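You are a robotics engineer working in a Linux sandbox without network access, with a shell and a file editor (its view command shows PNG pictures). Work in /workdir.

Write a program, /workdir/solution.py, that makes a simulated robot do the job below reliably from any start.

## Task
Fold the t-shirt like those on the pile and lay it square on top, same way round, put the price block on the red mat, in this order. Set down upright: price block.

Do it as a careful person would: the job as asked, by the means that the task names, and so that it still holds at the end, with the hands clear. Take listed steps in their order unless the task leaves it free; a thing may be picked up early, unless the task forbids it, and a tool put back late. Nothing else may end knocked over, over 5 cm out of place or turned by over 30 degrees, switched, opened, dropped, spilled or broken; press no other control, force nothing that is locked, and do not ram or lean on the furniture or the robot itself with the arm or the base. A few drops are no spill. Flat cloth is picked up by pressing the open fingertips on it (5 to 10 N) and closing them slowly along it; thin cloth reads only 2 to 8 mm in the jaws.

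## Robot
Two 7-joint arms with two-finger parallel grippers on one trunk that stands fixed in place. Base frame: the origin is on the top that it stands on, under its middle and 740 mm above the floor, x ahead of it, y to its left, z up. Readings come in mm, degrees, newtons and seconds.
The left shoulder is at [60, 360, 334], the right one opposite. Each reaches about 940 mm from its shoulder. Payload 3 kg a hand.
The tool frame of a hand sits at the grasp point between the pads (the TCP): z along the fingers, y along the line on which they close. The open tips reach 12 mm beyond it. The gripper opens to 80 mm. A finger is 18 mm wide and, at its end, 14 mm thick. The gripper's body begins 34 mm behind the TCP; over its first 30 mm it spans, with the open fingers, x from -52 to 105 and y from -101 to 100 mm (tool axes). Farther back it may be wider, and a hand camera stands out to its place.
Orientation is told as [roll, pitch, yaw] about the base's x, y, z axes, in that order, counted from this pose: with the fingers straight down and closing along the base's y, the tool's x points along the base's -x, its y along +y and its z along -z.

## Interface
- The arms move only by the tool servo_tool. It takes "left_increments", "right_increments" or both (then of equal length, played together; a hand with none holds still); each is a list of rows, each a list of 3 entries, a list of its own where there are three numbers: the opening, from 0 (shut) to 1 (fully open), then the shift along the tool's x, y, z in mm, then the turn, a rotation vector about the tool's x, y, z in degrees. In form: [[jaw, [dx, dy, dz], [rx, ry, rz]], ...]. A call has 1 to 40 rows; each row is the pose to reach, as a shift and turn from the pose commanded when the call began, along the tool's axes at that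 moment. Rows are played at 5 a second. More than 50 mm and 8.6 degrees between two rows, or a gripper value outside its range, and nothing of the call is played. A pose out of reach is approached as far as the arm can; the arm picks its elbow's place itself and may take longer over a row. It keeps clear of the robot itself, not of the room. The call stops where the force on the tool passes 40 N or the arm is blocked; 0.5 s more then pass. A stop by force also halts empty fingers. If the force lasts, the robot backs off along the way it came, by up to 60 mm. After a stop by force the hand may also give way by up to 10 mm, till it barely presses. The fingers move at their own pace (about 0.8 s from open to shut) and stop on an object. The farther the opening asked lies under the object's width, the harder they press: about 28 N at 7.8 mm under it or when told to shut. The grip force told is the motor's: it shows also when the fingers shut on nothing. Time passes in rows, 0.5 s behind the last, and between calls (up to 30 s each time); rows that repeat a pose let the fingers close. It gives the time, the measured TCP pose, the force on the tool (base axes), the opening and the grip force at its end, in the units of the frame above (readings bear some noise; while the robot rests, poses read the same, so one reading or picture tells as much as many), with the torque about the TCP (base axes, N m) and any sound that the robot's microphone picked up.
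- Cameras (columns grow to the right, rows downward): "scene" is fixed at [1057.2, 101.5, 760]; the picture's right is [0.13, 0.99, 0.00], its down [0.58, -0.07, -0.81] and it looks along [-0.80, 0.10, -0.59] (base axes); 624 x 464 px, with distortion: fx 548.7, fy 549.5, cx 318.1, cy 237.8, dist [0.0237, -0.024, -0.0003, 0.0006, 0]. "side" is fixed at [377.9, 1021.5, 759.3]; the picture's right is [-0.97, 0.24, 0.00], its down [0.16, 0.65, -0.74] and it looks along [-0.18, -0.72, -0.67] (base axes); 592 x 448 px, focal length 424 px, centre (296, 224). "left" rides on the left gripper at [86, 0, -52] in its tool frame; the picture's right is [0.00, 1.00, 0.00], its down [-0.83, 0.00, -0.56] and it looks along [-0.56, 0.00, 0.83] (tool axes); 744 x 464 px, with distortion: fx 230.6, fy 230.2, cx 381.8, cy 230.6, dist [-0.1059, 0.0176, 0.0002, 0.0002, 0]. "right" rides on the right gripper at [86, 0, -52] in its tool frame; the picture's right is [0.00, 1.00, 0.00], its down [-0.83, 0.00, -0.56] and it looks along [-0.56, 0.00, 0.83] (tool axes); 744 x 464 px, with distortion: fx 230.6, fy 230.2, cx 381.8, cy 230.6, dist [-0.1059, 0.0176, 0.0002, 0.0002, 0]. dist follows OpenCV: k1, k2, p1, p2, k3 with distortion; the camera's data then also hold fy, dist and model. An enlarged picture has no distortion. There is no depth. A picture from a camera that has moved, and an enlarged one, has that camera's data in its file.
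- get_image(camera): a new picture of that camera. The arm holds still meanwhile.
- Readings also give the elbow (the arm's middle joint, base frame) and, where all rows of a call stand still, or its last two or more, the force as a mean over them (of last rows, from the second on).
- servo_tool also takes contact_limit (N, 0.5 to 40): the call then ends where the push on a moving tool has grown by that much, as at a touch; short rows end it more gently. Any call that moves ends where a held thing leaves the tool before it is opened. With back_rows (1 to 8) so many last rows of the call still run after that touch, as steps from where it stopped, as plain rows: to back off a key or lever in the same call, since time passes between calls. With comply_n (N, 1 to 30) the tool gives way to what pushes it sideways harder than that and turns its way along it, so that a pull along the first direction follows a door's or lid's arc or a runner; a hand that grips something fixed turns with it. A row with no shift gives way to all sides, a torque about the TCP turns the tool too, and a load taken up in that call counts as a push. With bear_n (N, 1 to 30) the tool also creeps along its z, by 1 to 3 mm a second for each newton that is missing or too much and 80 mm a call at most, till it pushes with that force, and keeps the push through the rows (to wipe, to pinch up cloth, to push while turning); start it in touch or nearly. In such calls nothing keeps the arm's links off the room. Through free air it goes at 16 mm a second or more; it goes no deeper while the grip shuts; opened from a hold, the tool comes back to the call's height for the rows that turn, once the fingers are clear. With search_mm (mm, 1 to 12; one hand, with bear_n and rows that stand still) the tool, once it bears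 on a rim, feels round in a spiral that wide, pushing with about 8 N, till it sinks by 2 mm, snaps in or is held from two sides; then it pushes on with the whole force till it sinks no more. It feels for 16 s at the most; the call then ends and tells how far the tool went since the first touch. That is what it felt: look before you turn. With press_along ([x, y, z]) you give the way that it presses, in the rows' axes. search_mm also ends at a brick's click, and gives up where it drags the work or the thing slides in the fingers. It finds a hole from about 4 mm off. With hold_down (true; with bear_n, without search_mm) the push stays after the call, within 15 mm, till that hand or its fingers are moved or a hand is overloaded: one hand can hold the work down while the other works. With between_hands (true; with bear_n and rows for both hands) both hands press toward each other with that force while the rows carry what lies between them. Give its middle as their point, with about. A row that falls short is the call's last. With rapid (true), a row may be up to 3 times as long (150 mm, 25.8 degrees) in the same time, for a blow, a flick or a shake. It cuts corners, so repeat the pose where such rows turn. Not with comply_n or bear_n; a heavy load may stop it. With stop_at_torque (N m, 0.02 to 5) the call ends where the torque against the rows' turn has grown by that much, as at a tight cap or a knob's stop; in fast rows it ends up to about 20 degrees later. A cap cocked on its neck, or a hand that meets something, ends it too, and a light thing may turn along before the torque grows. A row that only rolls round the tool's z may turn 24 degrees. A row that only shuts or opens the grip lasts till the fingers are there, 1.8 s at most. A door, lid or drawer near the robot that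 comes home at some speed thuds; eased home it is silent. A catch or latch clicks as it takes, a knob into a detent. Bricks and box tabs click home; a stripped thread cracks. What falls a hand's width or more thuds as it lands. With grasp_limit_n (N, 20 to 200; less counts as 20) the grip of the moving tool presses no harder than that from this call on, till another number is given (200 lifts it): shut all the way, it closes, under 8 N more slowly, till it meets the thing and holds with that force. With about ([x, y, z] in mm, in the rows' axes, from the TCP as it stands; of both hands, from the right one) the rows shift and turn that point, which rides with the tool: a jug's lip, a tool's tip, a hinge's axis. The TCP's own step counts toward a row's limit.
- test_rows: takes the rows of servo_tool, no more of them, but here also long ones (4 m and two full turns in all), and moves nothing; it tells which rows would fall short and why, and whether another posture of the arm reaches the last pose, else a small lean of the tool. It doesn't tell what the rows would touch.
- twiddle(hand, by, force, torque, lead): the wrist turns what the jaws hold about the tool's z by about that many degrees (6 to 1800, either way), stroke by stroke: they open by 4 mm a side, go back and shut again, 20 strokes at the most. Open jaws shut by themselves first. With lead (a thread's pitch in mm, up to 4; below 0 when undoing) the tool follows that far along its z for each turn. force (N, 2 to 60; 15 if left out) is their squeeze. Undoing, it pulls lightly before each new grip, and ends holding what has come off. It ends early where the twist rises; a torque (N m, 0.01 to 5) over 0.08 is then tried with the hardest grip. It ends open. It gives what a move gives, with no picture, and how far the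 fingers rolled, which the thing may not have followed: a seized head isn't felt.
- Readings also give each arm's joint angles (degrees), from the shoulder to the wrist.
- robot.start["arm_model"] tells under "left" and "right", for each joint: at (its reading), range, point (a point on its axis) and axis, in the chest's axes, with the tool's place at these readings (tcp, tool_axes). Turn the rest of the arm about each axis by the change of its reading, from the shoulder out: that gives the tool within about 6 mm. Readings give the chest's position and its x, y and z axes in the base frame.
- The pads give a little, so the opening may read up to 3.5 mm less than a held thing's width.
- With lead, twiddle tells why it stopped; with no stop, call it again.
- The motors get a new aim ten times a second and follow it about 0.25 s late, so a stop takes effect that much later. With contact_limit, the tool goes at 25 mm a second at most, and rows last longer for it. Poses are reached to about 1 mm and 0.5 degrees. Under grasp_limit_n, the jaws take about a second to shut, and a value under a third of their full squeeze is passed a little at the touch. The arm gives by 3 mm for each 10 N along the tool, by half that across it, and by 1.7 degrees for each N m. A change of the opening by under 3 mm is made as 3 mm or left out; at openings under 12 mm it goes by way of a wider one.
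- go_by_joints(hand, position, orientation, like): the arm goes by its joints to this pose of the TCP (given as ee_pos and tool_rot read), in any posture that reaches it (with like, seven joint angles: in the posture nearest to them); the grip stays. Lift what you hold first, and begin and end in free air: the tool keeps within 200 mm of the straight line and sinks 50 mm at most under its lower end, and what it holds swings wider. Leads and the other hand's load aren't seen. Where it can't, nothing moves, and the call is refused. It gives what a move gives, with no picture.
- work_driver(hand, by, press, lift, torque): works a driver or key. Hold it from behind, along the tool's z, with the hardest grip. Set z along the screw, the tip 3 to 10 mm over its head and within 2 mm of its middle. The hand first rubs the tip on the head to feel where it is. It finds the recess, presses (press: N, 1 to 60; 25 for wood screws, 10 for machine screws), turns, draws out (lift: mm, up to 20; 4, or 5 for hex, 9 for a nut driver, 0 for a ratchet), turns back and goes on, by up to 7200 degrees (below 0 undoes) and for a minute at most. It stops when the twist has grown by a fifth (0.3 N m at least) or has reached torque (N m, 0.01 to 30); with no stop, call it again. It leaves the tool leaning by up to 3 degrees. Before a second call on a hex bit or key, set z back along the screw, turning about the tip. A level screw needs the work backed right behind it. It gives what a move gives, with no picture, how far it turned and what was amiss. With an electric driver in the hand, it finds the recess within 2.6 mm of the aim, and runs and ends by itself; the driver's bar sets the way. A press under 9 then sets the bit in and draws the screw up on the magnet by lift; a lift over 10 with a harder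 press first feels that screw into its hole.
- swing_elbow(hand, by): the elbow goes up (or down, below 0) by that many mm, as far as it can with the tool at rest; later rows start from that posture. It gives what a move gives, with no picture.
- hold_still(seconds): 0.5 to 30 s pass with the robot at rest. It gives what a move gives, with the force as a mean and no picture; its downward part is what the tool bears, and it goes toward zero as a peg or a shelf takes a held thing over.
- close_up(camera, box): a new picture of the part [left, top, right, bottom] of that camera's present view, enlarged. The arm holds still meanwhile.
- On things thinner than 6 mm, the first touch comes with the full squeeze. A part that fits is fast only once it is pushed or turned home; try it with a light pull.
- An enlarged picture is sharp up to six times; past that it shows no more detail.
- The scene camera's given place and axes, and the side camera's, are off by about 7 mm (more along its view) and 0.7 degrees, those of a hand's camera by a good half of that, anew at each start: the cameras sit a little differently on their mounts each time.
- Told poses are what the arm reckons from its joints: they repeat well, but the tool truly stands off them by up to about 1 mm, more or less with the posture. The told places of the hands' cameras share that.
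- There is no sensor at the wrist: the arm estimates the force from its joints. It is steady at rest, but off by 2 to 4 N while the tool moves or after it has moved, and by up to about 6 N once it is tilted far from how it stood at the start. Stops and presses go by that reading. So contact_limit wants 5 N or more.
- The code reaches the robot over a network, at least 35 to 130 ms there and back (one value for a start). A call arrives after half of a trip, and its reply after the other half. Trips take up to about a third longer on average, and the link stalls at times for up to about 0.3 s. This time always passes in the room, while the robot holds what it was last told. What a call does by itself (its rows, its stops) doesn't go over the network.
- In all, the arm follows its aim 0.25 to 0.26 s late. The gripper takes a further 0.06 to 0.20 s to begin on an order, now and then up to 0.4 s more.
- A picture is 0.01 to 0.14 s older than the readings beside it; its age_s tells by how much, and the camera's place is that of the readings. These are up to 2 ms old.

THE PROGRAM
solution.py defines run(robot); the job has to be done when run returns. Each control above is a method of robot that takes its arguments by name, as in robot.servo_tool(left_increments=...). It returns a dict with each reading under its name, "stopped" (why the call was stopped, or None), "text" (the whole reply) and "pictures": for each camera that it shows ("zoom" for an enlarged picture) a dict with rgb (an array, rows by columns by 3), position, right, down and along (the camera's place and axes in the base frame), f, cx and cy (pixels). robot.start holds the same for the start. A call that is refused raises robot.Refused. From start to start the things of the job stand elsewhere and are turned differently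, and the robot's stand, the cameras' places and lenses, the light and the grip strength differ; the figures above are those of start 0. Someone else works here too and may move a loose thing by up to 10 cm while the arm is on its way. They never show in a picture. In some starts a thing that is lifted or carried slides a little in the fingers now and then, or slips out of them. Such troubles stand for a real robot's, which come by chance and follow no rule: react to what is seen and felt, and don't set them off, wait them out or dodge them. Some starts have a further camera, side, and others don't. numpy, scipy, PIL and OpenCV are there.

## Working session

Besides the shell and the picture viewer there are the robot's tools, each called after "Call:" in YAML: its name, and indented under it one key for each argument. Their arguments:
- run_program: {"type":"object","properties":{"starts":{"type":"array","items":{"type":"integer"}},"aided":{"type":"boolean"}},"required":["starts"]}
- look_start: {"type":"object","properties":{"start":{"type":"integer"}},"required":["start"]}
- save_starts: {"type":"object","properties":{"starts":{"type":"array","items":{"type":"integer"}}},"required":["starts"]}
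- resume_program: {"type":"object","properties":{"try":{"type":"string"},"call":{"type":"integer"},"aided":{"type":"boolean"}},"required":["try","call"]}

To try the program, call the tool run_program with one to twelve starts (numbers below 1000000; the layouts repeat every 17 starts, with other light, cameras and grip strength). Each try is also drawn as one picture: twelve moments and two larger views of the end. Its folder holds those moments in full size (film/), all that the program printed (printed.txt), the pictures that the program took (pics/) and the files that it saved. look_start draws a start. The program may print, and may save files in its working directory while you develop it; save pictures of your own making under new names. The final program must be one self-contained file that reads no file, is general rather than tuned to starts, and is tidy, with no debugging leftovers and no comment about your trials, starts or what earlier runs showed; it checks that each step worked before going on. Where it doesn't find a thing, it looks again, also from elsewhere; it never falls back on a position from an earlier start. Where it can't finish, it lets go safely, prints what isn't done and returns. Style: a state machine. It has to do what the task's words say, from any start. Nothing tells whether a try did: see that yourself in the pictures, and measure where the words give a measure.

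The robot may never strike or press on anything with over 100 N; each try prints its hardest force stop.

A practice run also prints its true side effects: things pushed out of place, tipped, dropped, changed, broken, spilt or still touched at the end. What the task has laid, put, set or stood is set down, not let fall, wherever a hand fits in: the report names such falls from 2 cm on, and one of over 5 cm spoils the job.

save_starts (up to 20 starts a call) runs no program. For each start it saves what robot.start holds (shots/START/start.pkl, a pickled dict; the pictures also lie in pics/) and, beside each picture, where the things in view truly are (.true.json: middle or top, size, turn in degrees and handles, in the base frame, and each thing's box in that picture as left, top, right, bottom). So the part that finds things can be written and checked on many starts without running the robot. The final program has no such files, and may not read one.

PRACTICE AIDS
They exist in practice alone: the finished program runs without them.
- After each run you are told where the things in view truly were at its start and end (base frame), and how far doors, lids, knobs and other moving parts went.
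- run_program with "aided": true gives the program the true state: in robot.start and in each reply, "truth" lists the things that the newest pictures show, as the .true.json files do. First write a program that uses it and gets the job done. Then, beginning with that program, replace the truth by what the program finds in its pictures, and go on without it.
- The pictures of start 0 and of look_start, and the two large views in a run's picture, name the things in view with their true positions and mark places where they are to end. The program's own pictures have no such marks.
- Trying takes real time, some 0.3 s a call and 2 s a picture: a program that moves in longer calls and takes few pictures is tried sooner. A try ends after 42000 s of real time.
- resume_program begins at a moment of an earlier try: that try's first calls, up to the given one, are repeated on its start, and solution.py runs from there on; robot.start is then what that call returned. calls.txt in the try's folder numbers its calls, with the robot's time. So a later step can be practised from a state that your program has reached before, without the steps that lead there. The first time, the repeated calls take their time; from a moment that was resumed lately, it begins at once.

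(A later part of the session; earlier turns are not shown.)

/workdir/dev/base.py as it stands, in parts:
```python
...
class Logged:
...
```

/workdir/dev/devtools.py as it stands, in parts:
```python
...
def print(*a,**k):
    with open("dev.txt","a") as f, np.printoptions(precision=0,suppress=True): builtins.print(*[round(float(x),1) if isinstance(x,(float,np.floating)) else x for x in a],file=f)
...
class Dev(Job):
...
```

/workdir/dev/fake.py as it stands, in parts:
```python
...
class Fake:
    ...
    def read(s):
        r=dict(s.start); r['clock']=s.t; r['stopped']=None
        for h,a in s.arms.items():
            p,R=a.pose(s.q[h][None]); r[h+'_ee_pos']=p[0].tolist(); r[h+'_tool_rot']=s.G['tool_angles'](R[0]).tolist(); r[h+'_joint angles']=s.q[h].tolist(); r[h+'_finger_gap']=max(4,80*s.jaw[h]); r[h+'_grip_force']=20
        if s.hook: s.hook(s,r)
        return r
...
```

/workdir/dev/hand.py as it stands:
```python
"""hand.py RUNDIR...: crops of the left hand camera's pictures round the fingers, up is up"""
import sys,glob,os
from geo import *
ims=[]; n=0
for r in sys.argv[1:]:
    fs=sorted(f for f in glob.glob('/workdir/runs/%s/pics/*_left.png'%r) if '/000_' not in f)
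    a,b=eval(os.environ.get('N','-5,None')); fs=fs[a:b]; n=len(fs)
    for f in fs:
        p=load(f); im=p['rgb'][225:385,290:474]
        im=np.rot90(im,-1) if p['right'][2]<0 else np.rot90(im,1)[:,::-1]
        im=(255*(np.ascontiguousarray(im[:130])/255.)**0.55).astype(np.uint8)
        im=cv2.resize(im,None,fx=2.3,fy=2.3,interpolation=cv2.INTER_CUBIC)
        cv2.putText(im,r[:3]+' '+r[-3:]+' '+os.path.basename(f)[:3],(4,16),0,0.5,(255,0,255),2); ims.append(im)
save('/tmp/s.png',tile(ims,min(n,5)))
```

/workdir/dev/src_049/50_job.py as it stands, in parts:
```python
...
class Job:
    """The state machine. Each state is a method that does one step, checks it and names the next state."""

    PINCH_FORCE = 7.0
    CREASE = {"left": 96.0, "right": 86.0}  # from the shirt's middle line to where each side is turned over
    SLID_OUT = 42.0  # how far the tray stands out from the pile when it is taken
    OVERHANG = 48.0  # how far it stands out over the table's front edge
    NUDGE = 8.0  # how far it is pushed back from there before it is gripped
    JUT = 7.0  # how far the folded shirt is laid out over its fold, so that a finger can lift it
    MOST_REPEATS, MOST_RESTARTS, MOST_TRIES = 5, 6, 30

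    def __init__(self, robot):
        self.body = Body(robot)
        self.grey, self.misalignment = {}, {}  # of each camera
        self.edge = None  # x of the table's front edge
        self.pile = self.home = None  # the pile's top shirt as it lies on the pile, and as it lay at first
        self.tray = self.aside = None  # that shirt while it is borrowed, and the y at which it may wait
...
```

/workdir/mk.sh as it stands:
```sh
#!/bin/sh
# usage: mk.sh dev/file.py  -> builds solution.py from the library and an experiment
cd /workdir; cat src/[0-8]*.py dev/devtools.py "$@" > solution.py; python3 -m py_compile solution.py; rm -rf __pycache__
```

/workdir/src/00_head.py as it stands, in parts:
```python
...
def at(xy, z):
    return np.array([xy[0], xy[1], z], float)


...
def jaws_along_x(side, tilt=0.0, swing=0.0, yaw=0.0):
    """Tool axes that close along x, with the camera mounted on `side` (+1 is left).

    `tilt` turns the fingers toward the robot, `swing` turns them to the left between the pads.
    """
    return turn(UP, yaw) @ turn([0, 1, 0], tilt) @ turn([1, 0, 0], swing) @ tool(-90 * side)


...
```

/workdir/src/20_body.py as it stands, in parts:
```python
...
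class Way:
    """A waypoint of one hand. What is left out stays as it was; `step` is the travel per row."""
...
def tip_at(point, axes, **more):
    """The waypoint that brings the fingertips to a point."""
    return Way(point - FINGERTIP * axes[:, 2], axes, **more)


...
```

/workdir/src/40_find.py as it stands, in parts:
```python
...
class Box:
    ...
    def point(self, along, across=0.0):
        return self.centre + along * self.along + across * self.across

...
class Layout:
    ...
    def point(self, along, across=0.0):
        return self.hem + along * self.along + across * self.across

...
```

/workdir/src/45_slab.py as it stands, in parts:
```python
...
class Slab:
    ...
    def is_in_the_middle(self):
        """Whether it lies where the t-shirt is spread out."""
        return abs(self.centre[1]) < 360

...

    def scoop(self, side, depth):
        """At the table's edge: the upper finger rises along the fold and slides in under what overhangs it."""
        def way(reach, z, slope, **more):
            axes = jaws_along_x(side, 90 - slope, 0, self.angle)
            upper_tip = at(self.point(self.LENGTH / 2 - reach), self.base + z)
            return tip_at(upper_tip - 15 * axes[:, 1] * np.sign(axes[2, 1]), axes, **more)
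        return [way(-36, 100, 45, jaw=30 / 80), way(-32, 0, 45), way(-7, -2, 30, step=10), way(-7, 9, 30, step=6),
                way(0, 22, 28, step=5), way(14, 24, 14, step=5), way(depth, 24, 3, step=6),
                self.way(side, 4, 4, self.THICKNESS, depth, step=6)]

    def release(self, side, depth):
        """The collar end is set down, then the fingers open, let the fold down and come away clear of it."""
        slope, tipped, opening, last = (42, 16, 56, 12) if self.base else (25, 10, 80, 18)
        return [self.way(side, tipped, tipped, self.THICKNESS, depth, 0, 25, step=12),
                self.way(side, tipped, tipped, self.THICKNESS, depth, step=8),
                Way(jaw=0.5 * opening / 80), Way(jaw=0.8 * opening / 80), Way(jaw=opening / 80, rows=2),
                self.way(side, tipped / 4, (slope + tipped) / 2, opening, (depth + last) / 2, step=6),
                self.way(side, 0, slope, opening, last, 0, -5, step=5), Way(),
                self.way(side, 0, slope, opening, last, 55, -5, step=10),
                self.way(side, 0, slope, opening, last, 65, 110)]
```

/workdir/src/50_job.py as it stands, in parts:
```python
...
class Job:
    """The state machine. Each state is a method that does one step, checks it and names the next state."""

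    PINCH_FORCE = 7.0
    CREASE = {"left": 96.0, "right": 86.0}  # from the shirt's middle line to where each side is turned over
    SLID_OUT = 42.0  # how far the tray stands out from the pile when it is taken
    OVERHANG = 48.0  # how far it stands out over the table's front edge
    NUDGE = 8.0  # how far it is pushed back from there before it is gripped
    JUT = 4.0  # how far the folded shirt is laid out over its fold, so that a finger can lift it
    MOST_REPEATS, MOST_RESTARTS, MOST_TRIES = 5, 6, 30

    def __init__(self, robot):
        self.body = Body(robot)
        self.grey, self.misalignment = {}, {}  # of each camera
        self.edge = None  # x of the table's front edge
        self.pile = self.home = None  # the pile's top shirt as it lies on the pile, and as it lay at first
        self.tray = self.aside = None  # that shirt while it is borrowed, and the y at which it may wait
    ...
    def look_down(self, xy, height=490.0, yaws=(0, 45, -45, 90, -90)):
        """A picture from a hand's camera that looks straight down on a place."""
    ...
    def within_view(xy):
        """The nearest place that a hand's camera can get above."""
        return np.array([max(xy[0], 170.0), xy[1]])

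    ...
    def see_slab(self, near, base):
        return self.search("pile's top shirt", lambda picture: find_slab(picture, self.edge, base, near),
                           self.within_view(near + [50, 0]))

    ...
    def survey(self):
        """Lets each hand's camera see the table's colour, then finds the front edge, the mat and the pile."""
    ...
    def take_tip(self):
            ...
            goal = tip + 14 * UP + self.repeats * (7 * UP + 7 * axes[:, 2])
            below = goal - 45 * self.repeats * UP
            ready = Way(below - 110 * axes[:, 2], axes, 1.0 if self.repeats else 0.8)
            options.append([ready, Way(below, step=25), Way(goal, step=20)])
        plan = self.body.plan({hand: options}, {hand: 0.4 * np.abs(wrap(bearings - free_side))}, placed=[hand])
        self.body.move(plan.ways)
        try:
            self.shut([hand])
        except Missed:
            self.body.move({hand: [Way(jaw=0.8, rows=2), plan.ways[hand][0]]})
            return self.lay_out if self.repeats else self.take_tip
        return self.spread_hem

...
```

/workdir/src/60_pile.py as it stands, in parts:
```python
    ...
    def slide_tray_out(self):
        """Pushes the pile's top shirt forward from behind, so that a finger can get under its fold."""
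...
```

```bash
cd /workdir; ds=$(ls -d runs/* | tail -3); for d in $ds; do echo == $d; grep -E "^AT|  T |#.*servo|BEGIN|^offset|Error" $d/dev.txt | paste -sd' ' | sed 's/#/\n#/g; s/t=[0-9]* ([^)]*)//g' | cut -c1-230; done; cd dev; N=1,6 python3 hand.py $(for d in $ds; do basename $d; done)
```

```text
== runs/056_start168
BEGIN 168   
#2 servo  L [528, 244, -1] [-46, 0, -88] F[2, 1, -2] gap 29.5/0.1    
#3 servo  L [504, 243, 0] [-46, 0, -88] F[2, 2, 0] gap 29.7/0.3  AT scoop2   T [362, 241, 10] y88.0 t0|   
#5 servo  L [501, 243, 7] [-45, 0, -88] F[1, 2, -4] gap 29.5/0.0  AT scoop3   T [361, 241, 10] y88.0 t0|   
#7 servo  L [491, 242, 17] [-45, 0, -88] F[2, 2, -3] gap 29.5/0.0  AT scoop4   T [361, 241, 10] y88.0 t0|   
#9 servo  L [484, 242, 15] [-62, 0, -88] F[2, 2, -2] gap 29.5/0.0  AT scoop5   T [361, 241, 10] y88.0 t0|   
#11 servo  L [476, 242, 12] [-77, 0, -88] F[4, 3, -2] gap 29.5/0.1  AT scoop6   T [361, 241, 10] y88.0 t0|   
#13 servo  L [456, 241, 9] [-87, 0, -88] F[2, 4, -2] gap 29.5/0.1  AT scoop7   T [361, 241, 10] y88.0 t0|   
#15 servo  L [454, 241, 26] [-86, 0, -88] F[3, 4, -4] gap 29.5/0.2  AT scoop8   T [360, 241, 16] y88.0 t3|   
#17 servo  L [454, 241, 25] [-86, 0, -88] F[3, 3, -4] gap 14.0/21.9  AT shut   T [359, 241, 18] y88.0 t4|   
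#19 servo  L [454, 241, 170] [-86, 0, -88] F[3, 4, -5] gap 14.0/21.9    
#20 servo  L [250, 514, 171] [-86, 0, -118] F[4, 4, -2] gap 14.0/22.0  AT over   T [168, 562, 164] y58.0 t4| [148, 576, 31] y62.0 t0| [140, 573, 10] y60.0 t0|   
#22 servo  L [241, 519, 108] [-74, 0, -118] F[2, 4, -2] gap 14.0/22.2  AT down   T [162, 565, 82] y58.0 t16| [148, 576, 31] y62.0 t0| [140, 573, 10] y60.0 t0|   
#24 servo  L [242, 519, 108] [-74, 0, -118] F[2, 4, -2] gap 66.2/0.0  AT open   T [167, 564, 71] y58.0 t10| [148, 576, 31] y62.0 t0| [140, 573, 10] y60.0 t0|   
#26 servo  L [243, 518, 81] [-61, 0, -119] F[0, 4, -1] gap 66.2/0.2  AT rel9   T [169, 562, 59] y58.0 t4| [148, 576, 31] y62.0 t0| [140, 573, 10] y60.0 t0|   
#28 servo  L [243, 518, 58] [-48, 0, -118] F[1, 2, 1] gap 66.2/0.4  AT rel10   T [171, 561, 52] y58.0 t0| [148, 576, 31] y62.0 t0| [140, 573, 10] y60.0 t0|   
#30 servo  L [243, 518, 59] [-48, 0, -118] F[1, 2, 1] gap 66.2/0.3  AT rel11   T [171, 561, 52] y58.0 t0| [148, 576, 31] y62.0 t0| [140, 573, 10] y60.0 t0|   
#32 servo  L [300, 487, 58] [-48, 0, -118] F[0, 3, -1] gap 66.2/0.0  AT rel12   T [171, 561, 52] y58.0 t0| [148, 576, 31] y62.0 t0| [140, 573, 10] y60.0 t0|   
#34 servo  L [309, 482, 173] [-48, 0, -118] F[1, 2, -2] gap 66.2/0.1  AT rel13   T [171, 561, 52] y58.0 t0| [148, 576, 31] y62.0 t0| [140, 573, 10] y60.0 t0|   T [171, 561, 52] y58.0 t0| [148, 576, 31] y62.0 t0| [140, 573, 10] y60
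#39 servo  L [292, 493, 151] [0, 40, -29] F[1, 2, -2] gap 79.9/0.0  offset [ 3. -6.]   T [147, 573, 52] y62.0 t0| [147, 576, 31] y63.0 t0| [140, 574, 10] y60.0 t0|
== runs/057_start170
BEGIN 170   
#2 servo  L [529, 231, -1] [-45, 0, -90] F[0, 1, 1] gap 30.4/0.1    
#3 servo  L [505, 232, 0] [-45, 0, -90] F[1, 0, 1] gap 30.5/0.2  AT scoop2   T [363, 234, 10] y90.0 t0|   
#5 servo  L [502, 231, 6] [-45, 0, -90] F[1, 1, 0] gap 30.4/0.1  AT scoop3   T [362, 235, 10] y90.0 t0|   
#7 servo  L [492, 232, 17] [-45, 0, -90] F[1, 0, 1] gap 30.4/0.1  AT scoop4   T [362, 235, 10] y90.0 t0|   
#9 servo  L [487, 232, 14] [-62, 0, -90] F[0, 1, 1] gap 30.4/0.1  AT scoop5   T [362, 235, 10] y90.0 t0|   
#11 servo  L [478, 231, 11] [-77, 0, -90] F[0, 0, 1] gap 30.4/0.1  AT scoop6   T [362, 235, 10] y90.0 t0|   
#13 servo  L [458, 232, 9] [-87, 0, -90] F[0, 0, 1] gap 30.4/0.1  AT scoop7   T [362, 235, 10] y90.0 t0|   
#15 servo  L [456, 232, 24] [-86, 0, -90] F[-1, 0, 0] gap 30.5/0.3  AT scoop8   T [361, 235, 15] y90.0 t2|   
#17 servo  L [456, 232, 24] [-86, 0, -90] F[-1, 0, 0] gap 13.5/33.4  AT shut   T [360, 235, 16] y90.0 t5|   
#19 servo  L [455, 232, 170] [-86, 0, -90] F[-1, 0, 0] gap 13.5/32.7    
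#20 servo  L [209, 594, 169] [-86, 0, -77] F[0, 0, 1] gap 13.5/33.5  AT over   T [115, 576, 161] y102.0 t5| [86, 571, 31] y104.0 t0| [81, 563, 10] y101.0 t0|   
#22 servo  L [200, 592, 106] [-74, 0, -78] F[-1, 0, 2] gap 13.4/33.0  AT down   T [109, 575, 79] y102.0 t16| [86, 571, 31] y104.0 t0| [81, 563, 10] y101.0 t0|   
#24 servo  L [200, 592, 105] [-74, 0, -78] F[0, 0, 2] gap 65.6/0.1  AT open   T [114, 576, 70] y102.0 t9| [86, 571, 31] y104.0 t0| [81, 563, 10] y101.0 t0|   
#26 servo  L [202, 592, 79] [-61, 0, -78] F[-1, 0, 1] gap 65.6/0.4  AT rel9   T [118, 577, 58] y102.0 t3| [86, 571, 31] y104.0 t0| [81, 563, 10] y101.0 t0|   
#28 servo  L [202, 592, 56] [-48, 0, -78] F[0, 0, 2] gap 65.6/0.0  AT rel10   T [120, 577, 52] y102.0 t0| [86, 571, 31] y104.0 t0| [81, 563, 10] y101.0 t0|   
#30 servo  L [202, 592, 56] [-48, 0, -78] F[1, 0, 2] gap 65.6/0.2  AT rel11   T [120, 577, 52] y102.0 t0| [86, 571, 31] y104.0 t0| [81, 563, 10] y101.0 t0|   
#32 servo  L [265, 606, 56] [-48, 0, -78] F[-1, 0, 0] gap 65.5/0.1  AT rel12   T [120, 577, 52] y102.0 t0| [86, 571, 31] y104.0 t0| [81, 563, 10] y101.0 t0|   
#34 servo  L [275, 608, 171] [-48, 0, -78] F[1, 0, 1] gap 65.5/0.1  AT rel13   T [120, 577, 52] y102.0 t0| [86, 571, 31] y104.0 t0| [81, 563, 10] y101.0 t0|   T [120, 577, 52] y102.0 t0| [86, 571, 31] y104.0 t0| [81, 563, 10] y101
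#39 servo  L [252, 604, 152] [0, 30, 12] F[1, 1, 0] gap 79.5/0.1  offset [0. 7.]   T [89, 573, 52] y101.0 t0| [84, 571, 31] y104.0 t0| [81, 563, 10] y101.0 t0|
== runs/058_start173
BEGIN 173   
#2 servo  L [527, 266, -1] [-45, 0, -90] F[-2, -3, -1] gap 29.8/0.1    
#3 servo  L [503, 266, -1] [-45, 0, -90] F[-2, -1, -1] gap 29.8/0.1  AT scoop2   T [361, 268, 10] y89.0 t0|   
#5 servo  L [500, 266, 6] [-45, 0, -90] F[-2, -2, -2] gap 29.8/0.1  AT scoop3   T [360, 268, 10] y89.0 t0|   
#7 servo  L [491, 266, 16] [-45, 0, -90] F[-4, -2, -2] gap 29.8/0.2  AT scoop4   T [360, 268, 10] y89.0 t0|   
#9 servo  L [485, 266, 14] [-62, 0, -90] F[-2, -1, -2] gap 29.8/0.1  AT scoop5   T [360, 268, 10] y89.0 t0|   
#11 servo  L [476, 266, 11] [-77, 0, -90] F[-3, -3, -1] gap 29.8/0.1  AT scoop6   T [360, 268, 10] y89.0 t0|   
#13 servo  L [456, 266, 8] [-87, 0, -90] F[-2, -2, 0] gap 29.8/0.1  AT scoop7   T [360, 268, 10] y89.0 t0|   
#15 servo  L [454, 266, 24] [-86, 0, -90] F[-1, -3, -3] gap 29.8/0.2  AT scoop8   T [359, 267, 15] y89.0 t3|   
#17 servo  L [454, 266, 24] [-86, 0, -90] F[-1, -3, -2] gap 13.4/34.7  AT shut   T [358, 268, 17] y89.0 t4|   
#19 servo  L [453, 266, 169] [-86, 0, -90] F[-2, -2, -2] gap 13.4/33.9    
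#20 servo  L [280, 693, 170] [-86, 0, -70] F[-4, -3, -2] gap 13.4/33.8  AT over   T [190, 662, 163] y109.0 t4| [161, 660, 31] y110.0 t0| [158, 651, 10] y108.0 t0|   
#22 servo  L [272, 690, 107] [-74, 0, -70] F[-1, -4, -1] gap 13.4/33.9  AT down   T [184, 661, 80] y109.0 t16| [161, 660, 31] y110.0 t0| [158, 651, 10] y108.0 t0|   
#24 servo  L [272, 690, 106] [-74, 0, -70] F[-1, -4, -1] gap 65.6/0.2  AT open   T [188, 662, 70] y108.0 t9| [161, 660, 31] y110.0 t0| [158, 651, 10] y108.0 t0|   
#26 servo  L [273, 691, 80] [-61, 0, -70] F[-1, -3, 1] gap 65.8/0.4  AT rel9   T [191, 664, 58] y108.0 t3| [161, 660, 31] y110.0 t0| [158, 651, 10] y108.0 t0|   
#28 servo  L [274, 691, 57] [-48, 0, -70] F[0, -3, 2] gap 65.6/0.2  AT rel10   T [193, 664, 52] y108.0 t0| [161, 660, 31] y110.0 t0| [158, 651, 10] y108.0 t0|   
#30 servo  L [274, 691, 57] [-48, 0, -70] F[0, -3, 2] gap 65.6/0.0  AT rel11   T [193, 664, 52] y108.0 t0| [161, 660, 31] y110.0 t0| [158, 651, 10] y108.0 t0|   
#32 servo  L [334, 713, 57] [-48, 0, -70] F[1, -4, -1] gap 65.6/0.1  AT rel12   T [193, 664, 52] y108.0 t0| [161, 660, 31] y110.0 t0| [158, 651, 10] y108.0 t0|   
#34 servo  L [344, 716, 172] [-48, 0, -70] F[0, -2, -2] gap 65.6/0.1  AT rel13   T [193, 664, 52] y108.0 t0| [161, 660, 31] y110.0 t0| [158, 651, 10] y108.0 t0|   T [193, 664, 52] y108.0 t0| [161, 660, 31] y110.0 t0| [158, 651, 10
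#40 servo  L [323, 709, 153] [0, 30, 20] F[-2, 0, -1] gap 79.5/0.1  offset [-7.  6.]   T [168, 654, 52] y110.0 t0| [159, 660, 31] y110.0 t0| [156, 650, 10] y108.0 t0|
```

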